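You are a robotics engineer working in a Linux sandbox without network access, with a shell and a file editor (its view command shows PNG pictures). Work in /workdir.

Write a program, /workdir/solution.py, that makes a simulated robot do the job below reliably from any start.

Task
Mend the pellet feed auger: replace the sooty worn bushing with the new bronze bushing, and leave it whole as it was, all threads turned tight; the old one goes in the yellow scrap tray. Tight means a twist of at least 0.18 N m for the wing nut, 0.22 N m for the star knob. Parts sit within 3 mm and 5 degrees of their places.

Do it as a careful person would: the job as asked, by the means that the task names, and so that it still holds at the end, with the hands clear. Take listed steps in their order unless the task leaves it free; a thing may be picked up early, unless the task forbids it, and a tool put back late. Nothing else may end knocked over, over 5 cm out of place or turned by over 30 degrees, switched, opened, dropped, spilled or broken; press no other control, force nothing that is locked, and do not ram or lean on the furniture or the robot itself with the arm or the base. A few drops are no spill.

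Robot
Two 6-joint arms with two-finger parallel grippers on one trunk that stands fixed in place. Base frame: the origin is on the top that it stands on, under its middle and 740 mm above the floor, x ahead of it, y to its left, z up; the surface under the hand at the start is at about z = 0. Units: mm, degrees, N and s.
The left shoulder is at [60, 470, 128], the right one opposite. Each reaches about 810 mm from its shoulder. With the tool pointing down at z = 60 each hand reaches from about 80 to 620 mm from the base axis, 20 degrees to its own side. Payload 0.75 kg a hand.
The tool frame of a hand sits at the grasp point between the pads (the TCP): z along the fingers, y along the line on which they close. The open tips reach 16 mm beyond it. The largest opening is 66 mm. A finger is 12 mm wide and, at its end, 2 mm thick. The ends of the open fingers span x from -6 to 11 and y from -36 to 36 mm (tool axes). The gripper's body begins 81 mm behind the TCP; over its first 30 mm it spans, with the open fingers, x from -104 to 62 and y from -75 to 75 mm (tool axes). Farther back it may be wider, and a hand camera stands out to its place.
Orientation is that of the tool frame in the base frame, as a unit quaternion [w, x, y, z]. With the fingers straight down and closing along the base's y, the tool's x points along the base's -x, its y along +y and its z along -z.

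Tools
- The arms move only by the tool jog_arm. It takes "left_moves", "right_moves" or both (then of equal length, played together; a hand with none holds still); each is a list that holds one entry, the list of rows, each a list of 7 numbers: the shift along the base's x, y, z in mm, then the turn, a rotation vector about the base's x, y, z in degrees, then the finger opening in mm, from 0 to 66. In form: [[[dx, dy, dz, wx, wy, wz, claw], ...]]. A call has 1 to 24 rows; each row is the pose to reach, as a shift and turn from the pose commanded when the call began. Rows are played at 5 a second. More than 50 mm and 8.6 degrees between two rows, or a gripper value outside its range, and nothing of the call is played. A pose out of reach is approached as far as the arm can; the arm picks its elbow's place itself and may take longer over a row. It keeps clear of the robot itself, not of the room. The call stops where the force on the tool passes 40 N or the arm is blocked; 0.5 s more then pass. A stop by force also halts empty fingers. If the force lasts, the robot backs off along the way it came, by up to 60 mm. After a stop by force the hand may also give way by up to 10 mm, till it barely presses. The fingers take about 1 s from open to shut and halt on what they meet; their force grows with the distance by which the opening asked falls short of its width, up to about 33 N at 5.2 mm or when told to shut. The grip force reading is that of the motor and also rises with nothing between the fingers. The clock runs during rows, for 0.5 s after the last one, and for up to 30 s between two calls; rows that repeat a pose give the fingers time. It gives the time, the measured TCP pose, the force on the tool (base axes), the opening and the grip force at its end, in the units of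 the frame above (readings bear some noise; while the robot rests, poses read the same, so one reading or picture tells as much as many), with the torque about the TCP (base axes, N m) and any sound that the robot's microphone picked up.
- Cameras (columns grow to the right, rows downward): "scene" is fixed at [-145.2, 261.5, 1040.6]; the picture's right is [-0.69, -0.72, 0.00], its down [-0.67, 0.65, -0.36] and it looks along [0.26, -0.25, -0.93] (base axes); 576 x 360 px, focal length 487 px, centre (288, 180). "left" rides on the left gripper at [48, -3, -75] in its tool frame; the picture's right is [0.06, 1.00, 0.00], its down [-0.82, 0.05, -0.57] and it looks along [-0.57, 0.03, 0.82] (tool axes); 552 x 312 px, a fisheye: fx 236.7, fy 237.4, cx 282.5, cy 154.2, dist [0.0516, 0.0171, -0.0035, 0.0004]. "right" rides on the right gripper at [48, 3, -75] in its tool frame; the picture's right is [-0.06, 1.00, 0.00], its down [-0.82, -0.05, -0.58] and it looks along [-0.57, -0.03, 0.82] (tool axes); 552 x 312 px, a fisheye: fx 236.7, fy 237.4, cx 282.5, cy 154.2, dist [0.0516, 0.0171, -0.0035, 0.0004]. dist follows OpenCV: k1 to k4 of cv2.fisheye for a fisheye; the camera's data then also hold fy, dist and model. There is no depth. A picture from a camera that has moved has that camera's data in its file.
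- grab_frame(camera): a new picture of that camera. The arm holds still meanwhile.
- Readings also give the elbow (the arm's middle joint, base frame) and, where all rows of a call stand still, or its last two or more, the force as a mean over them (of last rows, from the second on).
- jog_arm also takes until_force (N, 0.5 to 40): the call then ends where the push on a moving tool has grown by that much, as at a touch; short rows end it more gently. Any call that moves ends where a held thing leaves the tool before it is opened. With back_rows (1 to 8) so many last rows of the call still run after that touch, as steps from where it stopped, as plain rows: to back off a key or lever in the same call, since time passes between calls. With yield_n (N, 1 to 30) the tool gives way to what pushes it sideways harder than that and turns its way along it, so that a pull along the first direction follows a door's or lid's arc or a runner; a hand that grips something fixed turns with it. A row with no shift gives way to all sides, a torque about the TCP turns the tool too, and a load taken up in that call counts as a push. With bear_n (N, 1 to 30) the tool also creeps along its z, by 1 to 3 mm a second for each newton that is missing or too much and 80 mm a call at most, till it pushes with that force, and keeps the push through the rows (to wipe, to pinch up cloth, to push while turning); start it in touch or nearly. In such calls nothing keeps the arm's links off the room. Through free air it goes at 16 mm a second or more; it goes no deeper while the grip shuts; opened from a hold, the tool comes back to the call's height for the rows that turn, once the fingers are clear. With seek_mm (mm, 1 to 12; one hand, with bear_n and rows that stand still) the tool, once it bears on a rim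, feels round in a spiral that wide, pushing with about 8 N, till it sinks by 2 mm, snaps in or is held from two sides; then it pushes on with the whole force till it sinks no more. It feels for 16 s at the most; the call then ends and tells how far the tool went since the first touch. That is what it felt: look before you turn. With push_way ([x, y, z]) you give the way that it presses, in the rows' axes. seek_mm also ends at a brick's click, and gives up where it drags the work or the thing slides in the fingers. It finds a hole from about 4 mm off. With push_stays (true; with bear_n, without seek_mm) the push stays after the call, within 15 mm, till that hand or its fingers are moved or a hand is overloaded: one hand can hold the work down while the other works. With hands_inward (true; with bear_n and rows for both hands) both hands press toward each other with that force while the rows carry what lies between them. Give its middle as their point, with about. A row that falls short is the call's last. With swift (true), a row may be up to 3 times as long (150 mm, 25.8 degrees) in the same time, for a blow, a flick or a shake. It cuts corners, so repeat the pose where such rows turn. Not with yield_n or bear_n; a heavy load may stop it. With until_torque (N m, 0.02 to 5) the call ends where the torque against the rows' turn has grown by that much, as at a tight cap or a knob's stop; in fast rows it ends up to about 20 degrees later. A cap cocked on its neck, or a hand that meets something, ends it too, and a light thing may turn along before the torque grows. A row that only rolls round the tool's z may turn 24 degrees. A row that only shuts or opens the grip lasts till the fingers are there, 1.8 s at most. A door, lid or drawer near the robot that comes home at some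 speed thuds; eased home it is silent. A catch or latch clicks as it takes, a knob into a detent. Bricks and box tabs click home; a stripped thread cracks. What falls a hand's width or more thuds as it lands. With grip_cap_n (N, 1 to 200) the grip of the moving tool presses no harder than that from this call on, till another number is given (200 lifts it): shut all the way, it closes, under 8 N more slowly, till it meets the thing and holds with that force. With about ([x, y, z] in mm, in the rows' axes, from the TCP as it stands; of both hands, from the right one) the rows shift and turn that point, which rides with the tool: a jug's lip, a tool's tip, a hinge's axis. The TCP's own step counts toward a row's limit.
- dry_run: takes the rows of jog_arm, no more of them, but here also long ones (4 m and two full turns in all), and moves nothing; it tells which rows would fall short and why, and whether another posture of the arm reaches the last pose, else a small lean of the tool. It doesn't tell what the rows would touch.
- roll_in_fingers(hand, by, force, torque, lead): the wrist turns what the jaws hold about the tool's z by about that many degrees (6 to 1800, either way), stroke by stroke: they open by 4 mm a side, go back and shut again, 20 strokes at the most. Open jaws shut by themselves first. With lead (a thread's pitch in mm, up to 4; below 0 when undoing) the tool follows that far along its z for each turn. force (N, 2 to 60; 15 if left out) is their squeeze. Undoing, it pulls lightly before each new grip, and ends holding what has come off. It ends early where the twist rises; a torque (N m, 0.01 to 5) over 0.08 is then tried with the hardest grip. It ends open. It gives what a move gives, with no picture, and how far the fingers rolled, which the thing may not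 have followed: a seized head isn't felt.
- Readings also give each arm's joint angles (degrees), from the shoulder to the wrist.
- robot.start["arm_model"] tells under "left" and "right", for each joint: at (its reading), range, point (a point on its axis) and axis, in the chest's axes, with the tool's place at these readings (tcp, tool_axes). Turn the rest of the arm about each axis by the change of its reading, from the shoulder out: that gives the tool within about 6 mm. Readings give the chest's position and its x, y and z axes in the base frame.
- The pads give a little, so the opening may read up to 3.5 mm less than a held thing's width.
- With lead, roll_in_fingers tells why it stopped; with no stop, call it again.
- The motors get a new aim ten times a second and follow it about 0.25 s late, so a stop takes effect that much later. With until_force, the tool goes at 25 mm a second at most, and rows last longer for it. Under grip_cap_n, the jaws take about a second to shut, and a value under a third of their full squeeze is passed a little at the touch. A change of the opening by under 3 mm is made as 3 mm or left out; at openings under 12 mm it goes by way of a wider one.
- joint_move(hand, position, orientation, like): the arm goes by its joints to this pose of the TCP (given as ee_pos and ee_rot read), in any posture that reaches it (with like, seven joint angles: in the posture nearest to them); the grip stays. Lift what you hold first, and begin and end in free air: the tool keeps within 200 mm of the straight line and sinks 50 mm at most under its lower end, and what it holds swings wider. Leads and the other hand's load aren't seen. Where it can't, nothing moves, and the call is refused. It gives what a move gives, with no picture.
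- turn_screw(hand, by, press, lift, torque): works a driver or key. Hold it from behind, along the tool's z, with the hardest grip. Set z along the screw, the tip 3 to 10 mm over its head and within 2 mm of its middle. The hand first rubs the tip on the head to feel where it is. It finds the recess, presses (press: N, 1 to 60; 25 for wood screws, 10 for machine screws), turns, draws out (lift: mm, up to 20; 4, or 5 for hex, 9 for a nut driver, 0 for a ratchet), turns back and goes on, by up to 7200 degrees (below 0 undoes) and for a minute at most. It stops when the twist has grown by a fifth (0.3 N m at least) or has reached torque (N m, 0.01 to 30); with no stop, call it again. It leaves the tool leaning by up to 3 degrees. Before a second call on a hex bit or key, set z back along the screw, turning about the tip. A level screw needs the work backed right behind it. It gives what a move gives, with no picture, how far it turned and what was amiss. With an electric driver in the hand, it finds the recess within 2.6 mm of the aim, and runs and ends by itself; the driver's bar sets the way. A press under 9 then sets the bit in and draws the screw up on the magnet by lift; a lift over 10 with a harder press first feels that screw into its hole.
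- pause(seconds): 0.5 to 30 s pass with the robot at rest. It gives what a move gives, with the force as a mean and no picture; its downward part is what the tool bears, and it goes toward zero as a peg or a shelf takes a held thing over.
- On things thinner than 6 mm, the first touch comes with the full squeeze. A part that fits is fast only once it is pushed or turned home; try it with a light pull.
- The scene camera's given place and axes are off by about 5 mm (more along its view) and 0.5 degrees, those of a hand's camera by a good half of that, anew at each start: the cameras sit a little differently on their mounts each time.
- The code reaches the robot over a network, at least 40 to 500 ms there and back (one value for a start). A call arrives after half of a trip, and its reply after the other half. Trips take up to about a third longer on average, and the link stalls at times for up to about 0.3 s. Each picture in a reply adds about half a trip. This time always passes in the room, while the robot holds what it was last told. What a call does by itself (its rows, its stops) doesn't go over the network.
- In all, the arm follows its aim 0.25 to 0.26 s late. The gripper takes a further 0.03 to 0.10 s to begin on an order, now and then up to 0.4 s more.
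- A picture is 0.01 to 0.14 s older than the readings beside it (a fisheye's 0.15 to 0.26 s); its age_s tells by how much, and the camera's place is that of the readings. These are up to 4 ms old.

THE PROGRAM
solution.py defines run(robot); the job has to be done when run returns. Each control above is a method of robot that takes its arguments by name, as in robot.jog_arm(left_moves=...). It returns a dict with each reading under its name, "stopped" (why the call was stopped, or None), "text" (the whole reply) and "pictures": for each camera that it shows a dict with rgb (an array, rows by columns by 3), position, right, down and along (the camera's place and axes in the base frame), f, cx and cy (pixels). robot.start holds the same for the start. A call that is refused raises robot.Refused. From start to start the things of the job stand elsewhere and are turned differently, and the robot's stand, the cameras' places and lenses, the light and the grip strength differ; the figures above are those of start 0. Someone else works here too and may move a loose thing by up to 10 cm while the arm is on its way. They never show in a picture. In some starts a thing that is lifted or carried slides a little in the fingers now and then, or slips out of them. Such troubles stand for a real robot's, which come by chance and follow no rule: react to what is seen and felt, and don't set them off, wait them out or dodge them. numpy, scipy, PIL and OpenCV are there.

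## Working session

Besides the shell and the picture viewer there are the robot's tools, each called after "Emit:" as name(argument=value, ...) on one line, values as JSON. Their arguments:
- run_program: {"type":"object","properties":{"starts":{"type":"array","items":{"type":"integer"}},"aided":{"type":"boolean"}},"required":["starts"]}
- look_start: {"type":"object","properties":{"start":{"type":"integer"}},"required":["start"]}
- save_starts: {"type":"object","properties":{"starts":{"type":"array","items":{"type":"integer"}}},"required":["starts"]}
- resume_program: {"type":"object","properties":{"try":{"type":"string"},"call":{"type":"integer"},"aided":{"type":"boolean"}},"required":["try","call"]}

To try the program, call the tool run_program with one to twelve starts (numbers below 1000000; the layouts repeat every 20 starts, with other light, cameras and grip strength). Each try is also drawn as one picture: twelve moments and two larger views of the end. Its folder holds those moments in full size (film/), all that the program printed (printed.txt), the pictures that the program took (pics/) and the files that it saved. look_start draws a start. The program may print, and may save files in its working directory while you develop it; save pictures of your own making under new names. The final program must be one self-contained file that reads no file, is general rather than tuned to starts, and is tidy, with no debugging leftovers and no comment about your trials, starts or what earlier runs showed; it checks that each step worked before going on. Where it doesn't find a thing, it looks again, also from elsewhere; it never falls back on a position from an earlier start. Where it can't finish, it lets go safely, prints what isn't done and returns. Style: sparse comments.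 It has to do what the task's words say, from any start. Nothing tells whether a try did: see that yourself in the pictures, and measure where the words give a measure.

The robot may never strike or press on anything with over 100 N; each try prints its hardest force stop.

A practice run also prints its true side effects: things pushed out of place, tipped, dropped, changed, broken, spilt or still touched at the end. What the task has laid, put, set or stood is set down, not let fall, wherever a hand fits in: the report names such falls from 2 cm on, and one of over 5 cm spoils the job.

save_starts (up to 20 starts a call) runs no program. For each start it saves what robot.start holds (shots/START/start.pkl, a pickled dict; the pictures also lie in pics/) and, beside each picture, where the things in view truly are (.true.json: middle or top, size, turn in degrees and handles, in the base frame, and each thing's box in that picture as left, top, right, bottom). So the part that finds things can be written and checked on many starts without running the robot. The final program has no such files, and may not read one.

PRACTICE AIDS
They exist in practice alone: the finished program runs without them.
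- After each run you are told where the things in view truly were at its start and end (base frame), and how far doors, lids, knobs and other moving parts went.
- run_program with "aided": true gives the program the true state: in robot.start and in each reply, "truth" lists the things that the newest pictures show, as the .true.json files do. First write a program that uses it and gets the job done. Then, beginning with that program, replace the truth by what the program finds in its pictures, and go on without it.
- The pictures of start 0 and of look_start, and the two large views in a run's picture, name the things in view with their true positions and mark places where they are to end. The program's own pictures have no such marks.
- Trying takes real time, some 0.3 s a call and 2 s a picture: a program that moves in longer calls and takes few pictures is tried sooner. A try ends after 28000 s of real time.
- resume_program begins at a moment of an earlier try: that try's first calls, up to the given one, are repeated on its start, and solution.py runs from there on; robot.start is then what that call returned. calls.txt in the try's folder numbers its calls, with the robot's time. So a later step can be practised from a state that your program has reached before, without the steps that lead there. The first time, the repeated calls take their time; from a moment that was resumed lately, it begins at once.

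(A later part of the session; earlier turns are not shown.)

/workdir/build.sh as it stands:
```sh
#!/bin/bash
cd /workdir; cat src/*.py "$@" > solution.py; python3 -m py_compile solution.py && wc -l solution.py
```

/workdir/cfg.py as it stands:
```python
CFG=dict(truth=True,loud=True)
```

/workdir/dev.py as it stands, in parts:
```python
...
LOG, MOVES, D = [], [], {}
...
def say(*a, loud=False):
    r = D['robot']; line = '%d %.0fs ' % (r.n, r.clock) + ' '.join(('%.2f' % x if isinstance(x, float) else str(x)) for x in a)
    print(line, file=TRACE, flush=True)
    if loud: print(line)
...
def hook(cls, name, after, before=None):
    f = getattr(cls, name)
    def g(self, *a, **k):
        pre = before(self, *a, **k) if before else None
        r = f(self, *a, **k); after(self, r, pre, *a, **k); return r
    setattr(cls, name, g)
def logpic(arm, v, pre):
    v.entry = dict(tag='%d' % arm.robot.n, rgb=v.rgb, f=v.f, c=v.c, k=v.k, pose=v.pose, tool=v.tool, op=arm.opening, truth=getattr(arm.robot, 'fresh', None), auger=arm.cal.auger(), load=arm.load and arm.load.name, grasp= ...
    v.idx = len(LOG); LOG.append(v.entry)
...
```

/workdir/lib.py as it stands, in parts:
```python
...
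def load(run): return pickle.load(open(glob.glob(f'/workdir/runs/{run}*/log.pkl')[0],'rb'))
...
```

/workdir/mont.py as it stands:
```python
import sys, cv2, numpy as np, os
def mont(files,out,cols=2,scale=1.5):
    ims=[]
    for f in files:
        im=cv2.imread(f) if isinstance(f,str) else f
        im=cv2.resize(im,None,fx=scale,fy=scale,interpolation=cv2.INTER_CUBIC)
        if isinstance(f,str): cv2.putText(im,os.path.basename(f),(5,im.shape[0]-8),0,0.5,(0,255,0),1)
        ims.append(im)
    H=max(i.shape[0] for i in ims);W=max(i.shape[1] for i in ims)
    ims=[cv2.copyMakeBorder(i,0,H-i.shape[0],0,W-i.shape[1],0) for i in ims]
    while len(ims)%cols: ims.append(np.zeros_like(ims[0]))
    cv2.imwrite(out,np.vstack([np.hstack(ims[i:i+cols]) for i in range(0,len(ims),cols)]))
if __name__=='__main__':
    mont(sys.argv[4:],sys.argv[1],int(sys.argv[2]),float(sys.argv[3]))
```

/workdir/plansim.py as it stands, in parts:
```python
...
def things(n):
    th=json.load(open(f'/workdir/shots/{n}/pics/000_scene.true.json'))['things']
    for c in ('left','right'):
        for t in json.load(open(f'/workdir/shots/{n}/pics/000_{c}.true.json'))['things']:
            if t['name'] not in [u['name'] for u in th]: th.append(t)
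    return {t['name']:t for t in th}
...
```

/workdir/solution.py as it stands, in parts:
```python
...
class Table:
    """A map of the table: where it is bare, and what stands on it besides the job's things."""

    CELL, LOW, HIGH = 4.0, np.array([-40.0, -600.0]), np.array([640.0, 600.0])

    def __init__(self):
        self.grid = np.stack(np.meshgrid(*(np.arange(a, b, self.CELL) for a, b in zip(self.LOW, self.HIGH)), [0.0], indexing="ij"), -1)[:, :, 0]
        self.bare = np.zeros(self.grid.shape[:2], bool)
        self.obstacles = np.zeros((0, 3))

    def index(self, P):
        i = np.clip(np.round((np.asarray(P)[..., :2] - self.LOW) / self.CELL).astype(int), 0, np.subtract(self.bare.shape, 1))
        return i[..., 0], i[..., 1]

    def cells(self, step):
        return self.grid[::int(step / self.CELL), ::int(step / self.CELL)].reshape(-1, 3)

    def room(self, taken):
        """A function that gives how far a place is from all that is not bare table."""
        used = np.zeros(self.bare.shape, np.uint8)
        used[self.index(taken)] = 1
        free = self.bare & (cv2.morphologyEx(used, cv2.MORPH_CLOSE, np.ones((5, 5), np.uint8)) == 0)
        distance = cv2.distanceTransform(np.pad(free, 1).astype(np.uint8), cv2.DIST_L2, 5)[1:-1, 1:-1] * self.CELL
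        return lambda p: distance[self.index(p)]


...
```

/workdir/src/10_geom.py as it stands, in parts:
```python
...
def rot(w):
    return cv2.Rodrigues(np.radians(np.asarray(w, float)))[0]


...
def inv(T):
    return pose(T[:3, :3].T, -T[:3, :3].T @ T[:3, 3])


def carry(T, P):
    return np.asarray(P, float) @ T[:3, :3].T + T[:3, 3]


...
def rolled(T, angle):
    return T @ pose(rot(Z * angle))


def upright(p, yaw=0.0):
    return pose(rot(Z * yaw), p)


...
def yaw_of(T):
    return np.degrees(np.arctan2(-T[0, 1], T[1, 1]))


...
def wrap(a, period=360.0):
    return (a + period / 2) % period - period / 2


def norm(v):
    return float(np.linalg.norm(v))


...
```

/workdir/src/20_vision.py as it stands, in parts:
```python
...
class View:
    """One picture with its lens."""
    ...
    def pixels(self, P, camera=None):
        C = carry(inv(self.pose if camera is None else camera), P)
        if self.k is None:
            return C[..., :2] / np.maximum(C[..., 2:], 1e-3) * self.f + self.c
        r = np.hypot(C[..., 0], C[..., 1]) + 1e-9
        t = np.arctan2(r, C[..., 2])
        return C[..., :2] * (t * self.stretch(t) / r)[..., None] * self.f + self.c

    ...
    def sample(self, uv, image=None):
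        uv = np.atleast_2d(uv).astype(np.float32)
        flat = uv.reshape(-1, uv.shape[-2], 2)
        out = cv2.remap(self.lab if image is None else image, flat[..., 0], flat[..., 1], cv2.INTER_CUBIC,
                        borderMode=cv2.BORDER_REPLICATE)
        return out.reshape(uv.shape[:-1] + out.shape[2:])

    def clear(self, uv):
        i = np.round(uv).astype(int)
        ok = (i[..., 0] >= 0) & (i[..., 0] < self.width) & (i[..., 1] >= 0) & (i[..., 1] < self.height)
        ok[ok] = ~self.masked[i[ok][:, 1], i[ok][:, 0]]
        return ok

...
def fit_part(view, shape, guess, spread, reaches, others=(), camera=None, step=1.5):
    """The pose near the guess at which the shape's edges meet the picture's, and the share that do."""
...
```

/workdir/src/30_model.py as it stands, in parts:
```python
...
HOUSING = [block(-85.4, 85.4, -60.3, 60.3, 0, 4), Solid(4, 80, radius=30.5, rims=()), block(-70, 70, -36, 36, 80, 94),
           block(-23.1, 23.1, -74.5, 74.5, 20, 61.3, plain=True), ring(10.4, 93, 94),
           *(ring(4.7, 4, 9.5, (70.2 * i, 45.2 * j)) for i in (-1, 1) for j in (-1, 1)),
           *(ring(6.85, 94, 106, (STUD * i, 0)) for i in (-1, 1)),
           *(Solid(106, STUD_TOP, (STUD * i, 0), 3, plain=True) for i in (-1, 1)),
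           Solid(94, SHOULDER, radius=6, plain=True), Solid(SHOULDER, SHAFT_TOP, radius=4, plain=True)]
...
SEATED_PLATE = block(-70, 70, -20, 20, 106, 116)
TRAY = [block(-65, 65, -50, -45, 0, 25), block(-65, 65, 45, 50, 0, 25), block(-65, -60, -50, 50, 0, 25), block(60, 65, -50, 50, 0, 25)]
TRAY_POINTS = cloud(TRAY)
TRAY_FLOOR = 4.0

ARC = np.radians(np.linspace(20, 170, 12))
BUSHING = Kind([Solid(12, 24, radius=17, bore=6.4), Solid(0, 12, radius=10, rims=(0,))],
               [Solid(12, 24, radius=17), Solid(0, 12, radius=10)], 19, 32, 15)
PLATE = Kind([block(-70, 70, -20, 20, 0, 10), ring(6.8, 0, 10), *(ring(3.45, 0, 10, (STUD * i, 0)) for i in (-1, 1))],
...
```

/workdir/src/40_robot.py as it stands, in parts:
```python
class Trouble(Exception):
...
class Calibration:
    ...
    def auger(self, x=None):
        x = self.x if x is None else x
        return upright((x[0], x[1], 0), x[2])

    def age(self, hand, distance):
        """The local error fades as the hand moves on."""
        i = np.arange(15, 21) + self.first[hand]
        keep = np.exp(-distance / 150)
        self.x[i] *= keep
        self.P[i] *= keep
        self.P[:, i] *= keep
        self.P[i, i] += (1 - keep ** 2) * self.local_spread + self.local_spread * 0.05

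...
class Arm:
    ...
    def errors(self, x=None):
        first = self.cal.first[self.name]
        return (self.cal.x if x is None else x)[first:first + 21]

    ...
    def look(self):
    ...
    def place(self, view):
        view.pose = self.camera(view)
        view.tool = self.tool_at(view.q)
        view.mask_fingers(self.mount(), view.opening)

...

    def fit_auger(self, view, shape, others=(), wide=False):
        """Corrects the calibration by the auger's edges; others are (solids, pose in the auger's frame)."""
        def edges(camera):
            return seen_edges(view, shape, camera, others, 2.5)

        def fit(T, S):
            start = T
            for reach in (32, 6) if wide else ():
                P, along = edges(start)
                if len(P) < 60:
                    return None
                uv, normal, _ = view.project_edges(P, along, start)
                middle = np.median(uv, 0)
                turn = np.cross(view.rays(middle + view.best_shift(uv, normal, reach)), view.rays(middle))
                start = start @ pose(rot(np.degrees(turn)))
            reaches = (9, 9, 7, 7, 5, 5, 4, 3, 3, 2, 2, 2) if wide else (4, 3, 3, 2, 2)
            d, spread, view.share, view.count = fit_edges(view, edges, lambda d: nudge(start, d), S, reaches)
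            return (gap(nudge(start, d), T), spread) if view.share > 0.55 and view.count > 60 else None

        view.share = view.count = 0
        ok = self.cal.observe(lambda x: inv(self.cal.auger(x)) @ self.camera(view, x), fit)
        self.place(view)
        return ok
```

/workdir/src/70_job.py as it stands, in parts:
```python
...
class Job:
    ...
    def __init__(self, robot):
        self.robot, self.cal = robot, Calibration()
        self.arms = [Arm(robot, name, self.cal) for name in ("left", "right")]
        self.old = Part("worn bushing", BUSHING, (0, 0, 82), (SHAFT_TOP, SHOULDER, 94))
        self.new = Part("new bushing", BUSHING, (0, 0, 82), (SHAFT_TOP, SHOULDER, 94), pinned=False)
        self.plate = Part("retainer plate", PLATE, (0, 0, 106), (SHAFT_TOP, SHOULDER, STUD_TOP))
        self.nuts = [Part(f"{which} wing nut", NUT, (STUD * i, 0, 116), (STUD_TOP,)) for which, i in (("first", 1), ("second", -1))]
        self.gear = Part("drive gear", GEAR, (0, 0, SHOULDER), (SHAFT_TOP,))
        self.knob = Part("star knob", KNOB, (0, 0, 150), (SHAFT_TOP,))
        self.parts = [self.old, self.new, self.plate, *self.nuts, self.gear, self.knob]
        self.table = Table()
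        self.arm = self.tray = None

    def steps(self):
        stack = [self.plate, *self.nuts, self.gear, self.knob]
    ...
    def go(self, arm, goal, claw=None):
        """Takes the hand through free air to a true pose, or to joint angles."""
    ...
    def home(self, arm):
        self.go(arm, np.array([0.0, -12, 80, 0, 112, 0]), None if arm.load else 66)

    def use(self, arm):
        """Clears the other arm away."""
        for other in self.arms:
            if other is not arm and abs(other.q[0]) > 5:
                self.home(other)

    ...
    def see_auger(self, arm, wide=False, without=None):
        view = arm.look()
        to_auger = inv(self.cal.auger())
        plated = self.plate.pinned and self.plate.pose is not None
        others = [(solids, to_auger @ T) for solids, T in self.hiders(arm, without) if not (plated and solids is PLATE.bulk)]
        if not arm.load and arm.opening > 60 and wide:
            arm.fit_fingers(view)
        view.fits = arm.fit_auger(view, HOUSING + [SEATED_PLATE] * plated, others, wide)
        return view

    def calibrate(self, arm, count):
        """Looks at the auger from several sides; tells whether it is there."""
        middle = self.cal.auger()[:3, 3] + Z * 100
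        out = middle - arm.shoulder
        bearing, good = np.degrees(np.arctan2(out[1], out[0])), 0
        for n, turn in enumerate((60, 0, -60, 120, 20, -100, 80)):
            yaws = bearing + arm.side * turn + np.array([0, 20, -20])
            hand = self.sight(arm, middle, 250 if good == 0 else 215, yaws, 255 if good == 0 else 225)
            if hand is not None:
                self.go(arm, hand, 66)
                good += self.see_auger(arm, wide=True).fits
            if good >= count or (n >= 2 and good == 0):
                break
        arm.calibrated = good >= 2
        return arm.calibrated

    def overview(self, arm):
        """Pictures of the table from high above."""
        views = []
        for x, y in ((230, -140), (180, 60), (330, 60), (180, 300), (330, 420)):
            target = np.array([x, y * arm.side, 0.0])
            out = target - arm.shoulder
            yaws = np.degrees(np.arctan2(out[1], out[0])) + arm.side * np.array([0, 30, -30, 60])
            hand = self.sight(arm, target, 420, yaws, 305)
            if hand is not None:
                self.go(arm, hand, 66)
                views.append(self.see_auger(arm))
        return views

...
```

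```bash
cd /workdir; cat >> lib.py <<'E'
def scenes():
    out=[]
    for f in sorted(glob.glob('/workdir/runs/*/scene.pkl')):
        pic,th,qs,start=pickle.load(open(f,'rb'));out.append((f.split('/')[-2].split('start')[1],pic,th,qs,start))
    return out
E
python3 - <<'E'
from lib import *
S=scenes();mont([s[1]['rgb'][:,:,::-1] for s in S],'/tmp/a.png',3,1)
for s in S: print(s[0],np.array(s[1]['position']),round(s[1]['f']),end='; ')
E
```

```text
20 [-515.4  899.2  824.8] 494; 21 [ 655.2  480.7 1019. ] 494; 22 [-613.3  876.5  643. ] 494; 23 [  32.1  113.9 1020.1] 494; 24 [-210.3  439.1  983.7] 438; 25 [-135.8 -237.5 1131.5] 494; 26 [-196.4 -147.1 1076.2] 494; 27 [ -99.9 -180.8 1131.8] 494; 28 [-205.5  477.3  923.5] 494; 29 [-129.9  546.   824.3] 448; 30 [-125.7 -182.4 1416.2] 494; 31 [-216.3  105.  1137.2] 494; 
```

View /tmp/a.png

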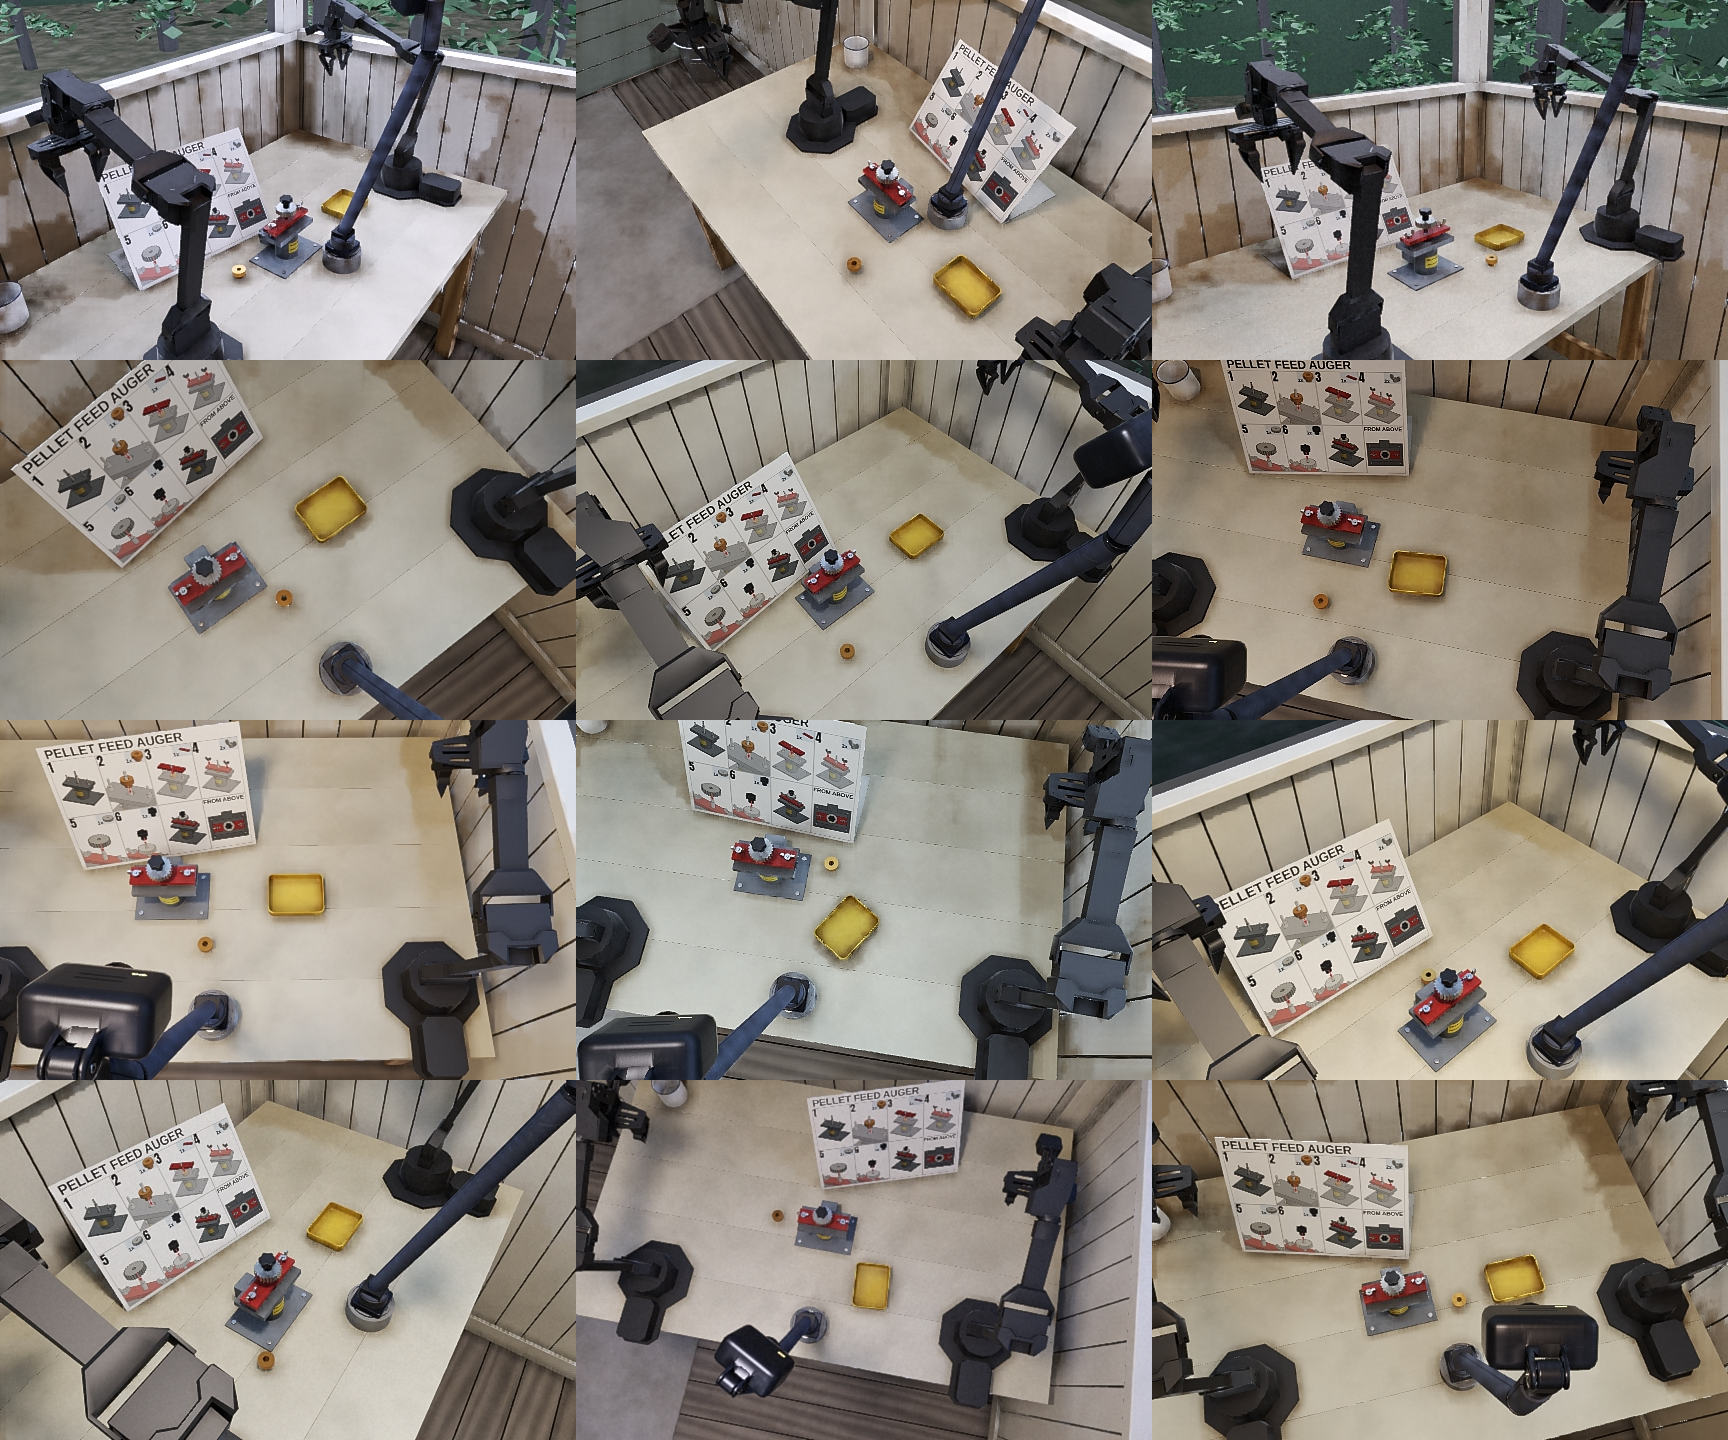

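```bash
cd /workdir; cat >> lib.py <<'E'
def allscenes():
    out=[(n,View(p),th) for n,p,th,qs,st in scenes()]
    for n in range(20):
        st=pickle.load(open(f'/workdir/shots/{n}/start.pkl','rb'));th={}
        for f in glob.glob(f'/workdir/shots/{n}/pics/*.true.json'):
            j=json.load(open(f))
            for t in (j if isinstance(j,list) else j.get('things',j)): th[t['name']]=t
        out.append((str(n),View(st['pictures']['scene']),th))
    return out
E
python3 - <<'E'
from lib import *
S=allscenes()
ims=[]
for n,v,th in S:
    c=np.log(v.rgb.astype(np.float32)+12);uv=np.dstack([c[...,0]-c[...,1],c[...,1]-c[...,2]]);med=np.median(uv.reshape(-1,2),0)
    row=[med]
    t=th['retainer plate'];row.append(np.median(v.sample(v.pixels(carry(upright((*t['centre'][:2],116),t['yaw']),np.mgrid[-66:67:6,-14:15:7,0:1].reshape(3,-1).T[np.r_[0:30,85:115]])),uv),0))
    for k,r,z in (('yellow scrap tray',25,4),('new bronze bushing',10,24)):
        if k in th:
            t=th[k];row.append(np.median(v.sample(v.pixels(np.array(t['centre'])*(1,1,0)+np.mgrid[-r:r+1:5,-r:r+1:5,z:z+1].reshape(3,-1).T),uv),0))
    print(n,*row)
    if 'leaflet' in th and n in('23','26','28','20','29','31'):
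        t=th['leaflet'];T=upright((*t['centre'][:2],0),t['yaw']);im=v.rgb[:,:,::-1].copy()
        for top,col in ((96,(0,0,255)),(39,(0,255,0))):
            cv2.polylines(im,[v.pixels(carry(T,[(-210,-96,0),(210,-96,0),(210,top,265),(-210,top,265)])).round().astype(np.int32)],True,col)
        ims.append(im)
mont(ims,'/tmp/a.png',3,1)
E
```

```text
20 [ 0.01 -0.02] [ 0.02 -0.09] [0.1 0.6] [0.06 0.1 ]
21 [0.05 0.05] [0.98 0.  ] [0.36 0.57]
22 [0.03 0.04] [ 0.48 -0.07] [0.12 0.58] [0.14 0.25]
23 [0.04 0.07] [ 0.41 -0.03] [0.14 0.78] [0.35 0.52]
24 [0.03 0.06] [ 0.74 -0.07] [0.14 0.86] [0.29 0.56]
25 [0.09 0.13] [0.77 0.01] [0.2  0.83] [0.44 0.61]
26 [0.05 0.07] [ 0.86 -0.04] [0.13 0.72] [0.3  0.61]
27 [-0.01  0.03] [ 0.81 -0.01] [0.1  0.37]
28 [0.05 0.1 ] [ 0.92 -0.04] [0.16 0.91] [0.11 0.38]
29 [0.04 0.06] [ 0.74 -0.02] [0.14 0.88] [0.34 0.64]
30 [0.05 0.03] [ 0.76 -0.08] [0.17 0.71] [0.34 0.48]
31 [0.06 0.12] [0.81 0.05] [0.14 0.79] [0.22 0.58]
0 [0.03 0.05] [0.93 0.02] [0.13 0.75] [0.22 0.53]
1 [0.05 0.1 ] [0.06 0.  ] [0.27 0.61]
2 [0.03 0.04] [ 0.6  -0.05] [0.13 0.65] [0.16 0.34]
3 [0.03 0.06] [ 0.81 -0.03] [0.13 0.78] [0.1  0.35]
4 [0.07 0.11] [0.45 0.07] [0.3 0.9] [0.17 0.11]
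5 [0.03 0.05] [ 0.48 -0.01] [0.16 0.94] [0.19 0.37]
6 [0.06 0.12] [0.92 0.08] [0.18 0.87] [0.33 0.68]
7 [-0.03 -0.01] [ 0.77 -0.08] [0.07 0.66] [0.08 0.3 ]
8 [-0.02  0.02] [ 0.51 -0.11] [0.07 0.65] [-0.02 -0.09]
9 [0.07 0.07] [ 0.85 -0.03] [0.17 0.85] [0.27 0.52]
10 [0.03 0.05] [ 0.71 -0.  ] [0.13 0.73] [0.21 0.5 ]
11 [0.04 0.03] [ 0.83 -0.01] [0.12 0.65] [0.03 0.2 ]
12 [0.01 0.07] [ 0.57 -0.02] [0.1  0.62] [0.14 0.38]
13 [0.11 0.13] [0.7  0.04] [0.22 0.87] [0.21 0.5 ]
14 [0.06 0.07] [0.7  0.02] [0.14 0.19]
15 [0.07 0.07] [1.01 0.03] [0.2  0.82] [0.28 0.59]
16 [0.03 0.04] [ 0.31 -0.03] [0.11 0.63] [0.15 0.46]
17 [0.03 0.05] [0.73 0.03] [0.12 0.66] [0.09 0.3 ]
18 [0.03 0.05] [ 0.08 -0.06] [0.11 0.67] [0.09 0.18]
19 [0.02 0.  ] [ 0.7  -0.09] [0.11 0.65] [0.08 0.23]
```

View /tmp/a.png

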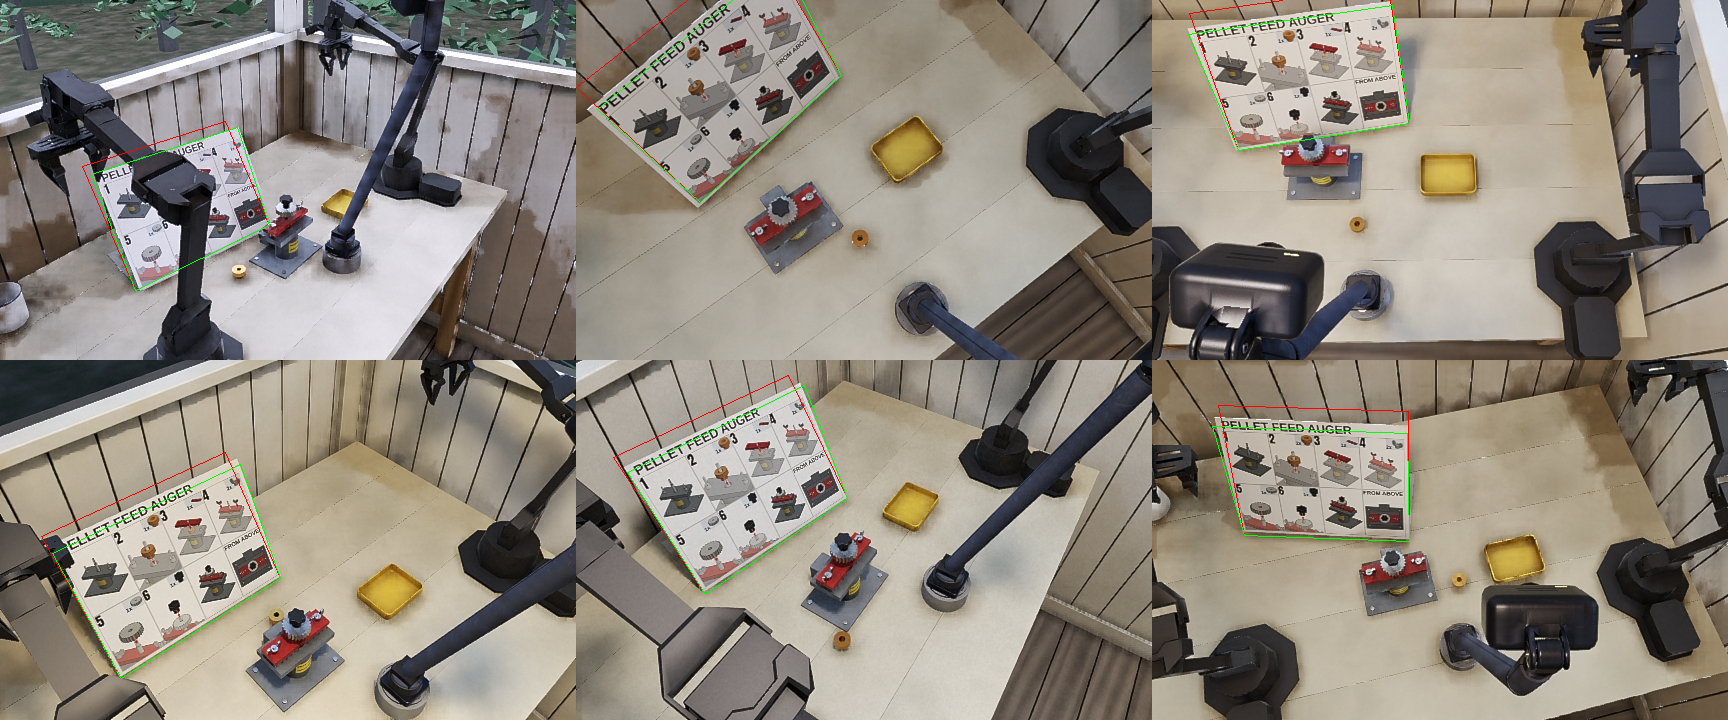

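```bash
cd /workdir; cat > src/60_find.py <<'E'
def tint(view, name):
    """How much each pixel has the colour of that name, from 0 to 1, whatever the light's cast."""
    light = np.log(view.rgb.astype(np.float32) + 12)
    ratios = light[..., :2] - light[..., 1:]
    u, v = np.moveaxis(ratios - np.median(ratios[(view.lab[..., 0] > 45) & ~view.masked], 0), -1, 0)
    strength = {"red": (u - np.maximum(v, 0) - 0.15) / 0.3, "yellow": (v - 1.5 * u - 0.1) / 0.2,
                "bronze": np.minimum(u + v - 0.2, 2 * v - u) / 0.3}[name]
    return cv2.GaussianBlur(np.clip(strength, 0, 1), (0, 0), 0.8)


def disc(radius):
    return cv2.getStructuringElement(cv2.MORPH_ELLIPSE, (2 * radius + 1,) * 2)


class Table:
    """A map of the table: where it is bare, and what stands on it besides the job's things."""

    CELL, LOW, HIGH = 4.0, np.array([-40.0, -600.0]), np.array([640.0, 600.0])
    TALLEST = 270.0

    def __init__(self):
        self.grid = np.stack(np.meshgrid(*(np.arange(a, b, self.CELL) for a, b in zip(self.LOW, self.HIGH)), [0.0], indexing="ij"), -1)[:, :, 0]
        self.bare = np.zeros(self.grid.shape[:2], bool)
        self.obstacles = self.cells(24) + Z * self.TALLEST

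    def index(self, P):
        i = np.clip(np.round((np.asarray(P)[..., :2] - self.LOW) / self.CELL).astype(int), 0, np.subtract(self.bare.shape, 1))
        return i[..., 0], i[..., 1]

    def cells(self, step):
        return self.grid[::int(step / self.CELL), ::int(step / self.CELL)].reshape(-1, 3)

    def slope(self, cells, middle):
        """Points over the cells that rise from the one nearest to the work, as a thing that leans away from it."""
        distance = np.linalg.norm(cells - middle, axis=1)
        return cells + Z * np.minimum(2 * (distance - distance.min()) + 20, self.TALLEST)[:, None]

    def assume_full(self, middle):
        cells = self.cells(16)
        self.obstacles = self.slope(cells[np.linalg.norm(cells - middle, axis=1) > 90], middle)

    def top(self, view, image, z):
        """The image as it lies on the level z, and where the view shows that level."""
        uv = view.pixels(self.grid + Z * z)
        seen = view.clear(uv)
        return view.sample(uv, image) * seen, seen

    def stamp(self, cue, half, count, yaws=range(0, 180, 6)):
        """The best places, as (score, pose), of a rectangle that holds the cue while its surround does not."""
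        n = int(norm(half) / self.CELL) + 6
        cells = np.stack(np.mgrid[-n:n + 1, -n:n + 1], -1) * self.CELL
        scores = []
        for yaw in yaws:
            out = (np.abs(cells @ rot(Z * yaw)[:2, :2]) - half).max(-1)
            inside, around = out < 0, (out > 5) & (out < 22)
            scores.append(cv2.filter2D(cue.astype(np.float32), -1, inside / inside.sum() - 1.5 * around / around.sum()))
        best, turn, found = np.max(scores, 0), np.argmax(scores, 0), []
        for _ in range(count):
            i = np.unravel_index(best.argmax(), best.shape)
            found.append((best[i], upright(self.grid[i], yaws[turn[i]])))
            best[np.linalg.norm(self.grid - self.grid[i], axis=2) < max(30, 0.7 * max(half))] = -1
        return found

    def spot(self, view, colour, z, half, shape, others=()):
        """Places of a big coloured thing whose shape's edges the view bears out, as (score, pose), the best first."""
        found = []
        for score, guess in self.stamp(self.top(view, tint(view, colour), z)[0], half, 4):
            if score > 0.12:
                T, share = fit_part(view, shape, guess, np.diag(np.square([8, 8, 3, 0.7, 0.7, 6])), (7, 5, 4, 3, 3, 2, 2, 2), others, step=4)
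                found.append((score * share, upright(T[:3, 3] * (1, 1, 0), yaw_of(T))))
        return sorted(found, key=lambda place: -place[0])

    def room(self, taken):
        """A function that gives how far a place is from all that is not bare table."""
        used = np.zeros(self.bare.shape, np.uint8)
        used[self.index(taken)] = 1
        free = self.bare & (cv2.morphologyEx(used, cv2.MORPH_CLOSE, np.ones((5, 5), np.uint8)) == 0)
        distance = cv2.distanceTransform(np.pad(free, 1).astype(np.uint8), cv2.DIST_L2, 5)[1:-1, 1:-1] * self.CELL
        return lambda p: distance[self.index(p)]


E
cat > t_find.py <<'E'
from lib import *
tb=Table()
for n,v,th in allscenes():
    row=[]
    for name,args,per in (('retainer plate',('red',113,(70,20),HOUSING+[SEATED_PLATE]),180),('yellow scrap tray',('yellow',15,(65,50),TRAY),180)):
        f=tb.spot(v,*args);t=th.get(name)
        row.append(' | '+' '.join('%.2f'%s for s,T in f))
        if f and t: row.append('%s %.0f'%((f[0][1][:2,3]-t['centre'][:2]).round(),wrap(yaw_of(f[0][1])-t['yaw'],per)))
    print(n,*row)
E
python3 t_find.py
```

```text
20  | 0.50 0.19 0.16 0.16 [-14.  -5.] 0  | 0.27 0.15 0.09 0.06 [-6. -2.] -10
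21  | 0.42 0.15 0.09 0.04 [-5.  3.] 3  | 0.57 0.09 0.08 0.05
22  | 0.42 0.13 0.10 0.09 [ -2. -10.] 0  | 0.28 0.24 0.08 0.07 [ -2. -35.] 83
23  | 0.48 0.10 0.09 0.04 [-8.  9.] 0  | 0.73 0.12 0.10 0.04 [-4.  7.] 0
24  | 0.46 0.14 0.13 0.10 [-5.  3.] 0  | 0.53 0.10 0.09 0.05 [-3. -1.] 1
25  | 0.51 0.15 0.14 0.12 [-6. -6.] 0  | 0.71 0.13 0.10 0.07 [-4. -7.] 1
26  | 0.49 0.08 0.08 0.05 [-2.  4.] -1  | 0.67 0.08 0.08 0.06 [-2.  2.] -0
27  | 0.51 0.14 0.10 0.09 [12. -9.] -0  | 0.69 0.13 0.12 0.05
28  | 0.51 0.13 0.12 0.11 [-2.  0.] -0  | 0.50 0.12 0.09 0.03 [ 1. -5.] 2
29  | 0.48 0.13 0.13 0.11 [ 5. -1.] -0  | 0.49 0.12 0.09 0.03 [4. 3.] 2
30  | 0.50 0.11 0.05 0.04 [-3. -0.] 0  | 0.69 0.13 0.11 0.04 [-3. -4.] 1
31  | 0.53 0.12 0.11 0.05 [5. 1.] -0  | 0.74 0.11 0.10 0.03 [3. 0.] -0
0  | 0.50 0.13 0.06 0.06 [ 4. -1.] 0  | 0.58 0.11 0.07 0.04 [ 6. -3.] 1
1  | 0.09 0.06 0.05 0.03 [19. 15.] 19  | 0.50 0.10 0.10 0.03
2  | 0.36 0.12 0.12 0.08 [-2. -9.] 2  | 0.23 0.22 0.05 0.04 [ 0. 13.] 82
3  | 0.47 0.14 0.13 0.10 [-3.  3.] -0  | 0.39 0.08 0.06 0.04 [5. 6.] 6
4  | 0.21 0.15 0.12 0.05 [19.  4.] 14  | 0.37 0.28 0.12 0.12 [ 26. -44.] 10
5  | 0.50 0.11 0.08 0.08 [-7.  2.] 1  | 0.38 0.09 0.05 0.04 [-9.  4.] 0
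6  | 0.50 0.09 0.09 0.04 [ 8. -5.] -0  | 0.75 0.10 0.10 0.04 [ 9. -7.] -0
7  | 0.43 0.15 0.10 0.10 [ 8. 10.] -0  | 0.54 0.10 0.10 0.05 [12. 12.] -2
8  | 0.53 0.16 0.11 0.10 [ 12. -20.] 0  | 0.59 0.14 0.06 0.05 [ 18. -30.] 1
9  | 0.43 0.14 0.12 0.11 [9. 2.] 1  | 0.54 0.12 0.12 0.05 [12.  0.] 2
10  | 0.49 0.09 0.06 0.05 [-4. -2.] -0  | 0.67 0.13 0.12 0.03 [-6. -1.] 2
11  | 0.50 0.16 0.12 0.12 [-3.  1.] -0  | 0.59 0.08 0.08 0.07 [2. 1.] 0
12  | 0.52 0.28 0.13 0.08 [-1.  0.] -3  | 0.51 0.20 0.17 [5. 2.] 7
13  | 0.51 0.08 0.07 0.06 [-7.  2.] 0  | 0.67 0.09 0.08 0.05 [-9.  1.] 0
14  | 0.49 0.11 0.10 0.06 [16. -8.] 0  | 0.68 0.14 0.11 0.06
15  | 0.50 0.10 0.05 0.04 [0. 1.] 0  | 0.80 0.12 0.11 0.04 [0. 0.] 0
16  | 0.33 0.12 0.11 0.08 [-15.  -1.] 0  | 0.52 0.11 0.08 0.03 [-4. -2.] -1
17  | 0.51 0.10 0.09 0.05 [-2.  4.] 0  | 0.67 0.09 0.09 0.03 [-2.  5.] 0
18  | 0.39 0.13 0.09 0.08 [-19.   5.] 6  | 0.34 0.11 0.07 0.05 [-18.   8.] -6
19  | 0.52 0.09 0.07 0.06 [-3.  4.] 0  | 0.71 0.12 0.08 0.06 [-0.  4.] -0
```

```bash
cd /workdir; python3 - <<'E'
s=open('src/70_job.py').read()
s=s.replace('''    def overview(self, arm):''','''    def scene(self):
        for arm in self.arms:
            self.home(arm)
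        return View(self.robot.grab_frame(camera="scene")["pictures"]["scene"])

    def find_auger(self, views):
        """Tries the likeliest places of the auger until a hand's camera bears one out."""
        found = [(score, T, view) for view in views for score, T in self.table.spot(view, *AUGER_MARK)]
        for _, T, view in sorted(found, key=lambda place: -place[0])[:2]:
            self.cal.suppose(T)
            self.table.assume_full(T[:3, 3])
            self.arm = min(self.arms, key=lambda arm: norm(arm.shoulder - T[:3, 3]))
            self.use(self.arm)
            if self.calibrate(self.arm, 4):
                self.scene_shift = (self.cal.auger()[:3, 3] - T[:3, 3]) * (view.k is None)
                return True
        self.cal.suppose(np.eye(4))
        self.table = Table()
        return False

    def survey(self):
        scene = self.scene()
        if not self.find_auger([scene]) and not any(self.find_auger(self.overview(arm)) for arm in self.arms):
            raise Trouble("the auger is not to be found")
        views = self.overview(self.arm)

    def overview(self, arm):''')
s=s.replace('''                good += self.see_auger(arm, wide=True).fits
''','''                good += self.see_auger(arm, wide=True).fits
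''')
s=s.replace('''        view.fits = arm.fit_auger(view, HOUSING + [SEATED_PLATE] * plated, others, wide)
''','''        shape = HOUSING + [SEATED_PLATE] * plated
        view.fits = arm.fit_auger(view, shape, others, wide)
        if wide and plated and not view.fits:
            for _, T in self.table.spot(view, *AUGER_MARK)[:1]:
                T = rolled(T, 180 * (T[:3, 0] @ self.cal.auger()[:3, 0] < 0))
                view.fits = arm.fit_auger(view, shape, others, wide, inv(T) @ view.pose)
''')
s=s.replace('''                self.go(arm, hand, 66)
                views.append(self.see_auger(arm))''','''                self.use(arm)
                self.go(arm, hand, 66)
                views.append(self.see_auger(arm) if arm.calibrated else arm.look())''')
s=s.replace("        self.arm = self.tray = None\n","        self.arm = self.tray = None\n        self.scene_shift = np.zeros(3)\n")
open('src/70_job.py','w').write(s)
s=open('src/40_robot.py').read()
s=s.replace('''    def age(self''','''    def suppose(self, T):
        """Starts anew from a rough place of the auger."""
        self.x[:3] = *T[:2, 3], yaw_of(T)
        self.P[:3], self.P[:, :3] = 0, 0
        self.P[:3, :3] = np.diag([15.0, 15.0, 5.0]) ** 2

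    def age(self''')
s=s.replace("def fit_auger(self, view, shape, others=(), wide=False):","def fit_auger(self, view, shape, others=(), wide=False, guess=None):")
s=s.replace("            start = T\n","            start = T if guess is None else guess\n")
open('src/40_robot.py','w').write(s)
s=open('src/30_model.py').read()
s=s.replace("TRAY_FLOOR = 4.0\n",'''TRAY_FLOOR = 4.0
# How each is spotted from afar: a colour, the level and half sizes of its patch, and the shape.
AUGER_MARK = "red", 113, (70, 20), HOUSING + [SEATED_PLATE]
TRAY_MARK = "yellow", 15, (65, 50), TRAY
''')
open('src/30_model.py','w').write(s)
s=open('dev.py').read()
s=s.replace("def logpic(arm","""def logscene(job, v, pre):
    v.idx = len(LOG); LOG.append(dict(tag='scene', rgb=v.rgb, f=v.f, c=v.c, k=v.k, pose=v.pose, tool=None, truth=getattr(job.robot, 'fresh', None)))
hook(Job, 'scene', logscene)
hook(Job, 'find_auger', lambda s, r, pre, views: say('auger', r, s.cal.x[:3], s.arm and s.arm.errors()[:6], s.scene_shift, loud=True))
def logpic(arm""")
open('dev.py','w').write(s)
E
echo "CFG=dict(last=0)" > cfg.py; ./build.sh dev.py
```

```text
1490 solution.py
```

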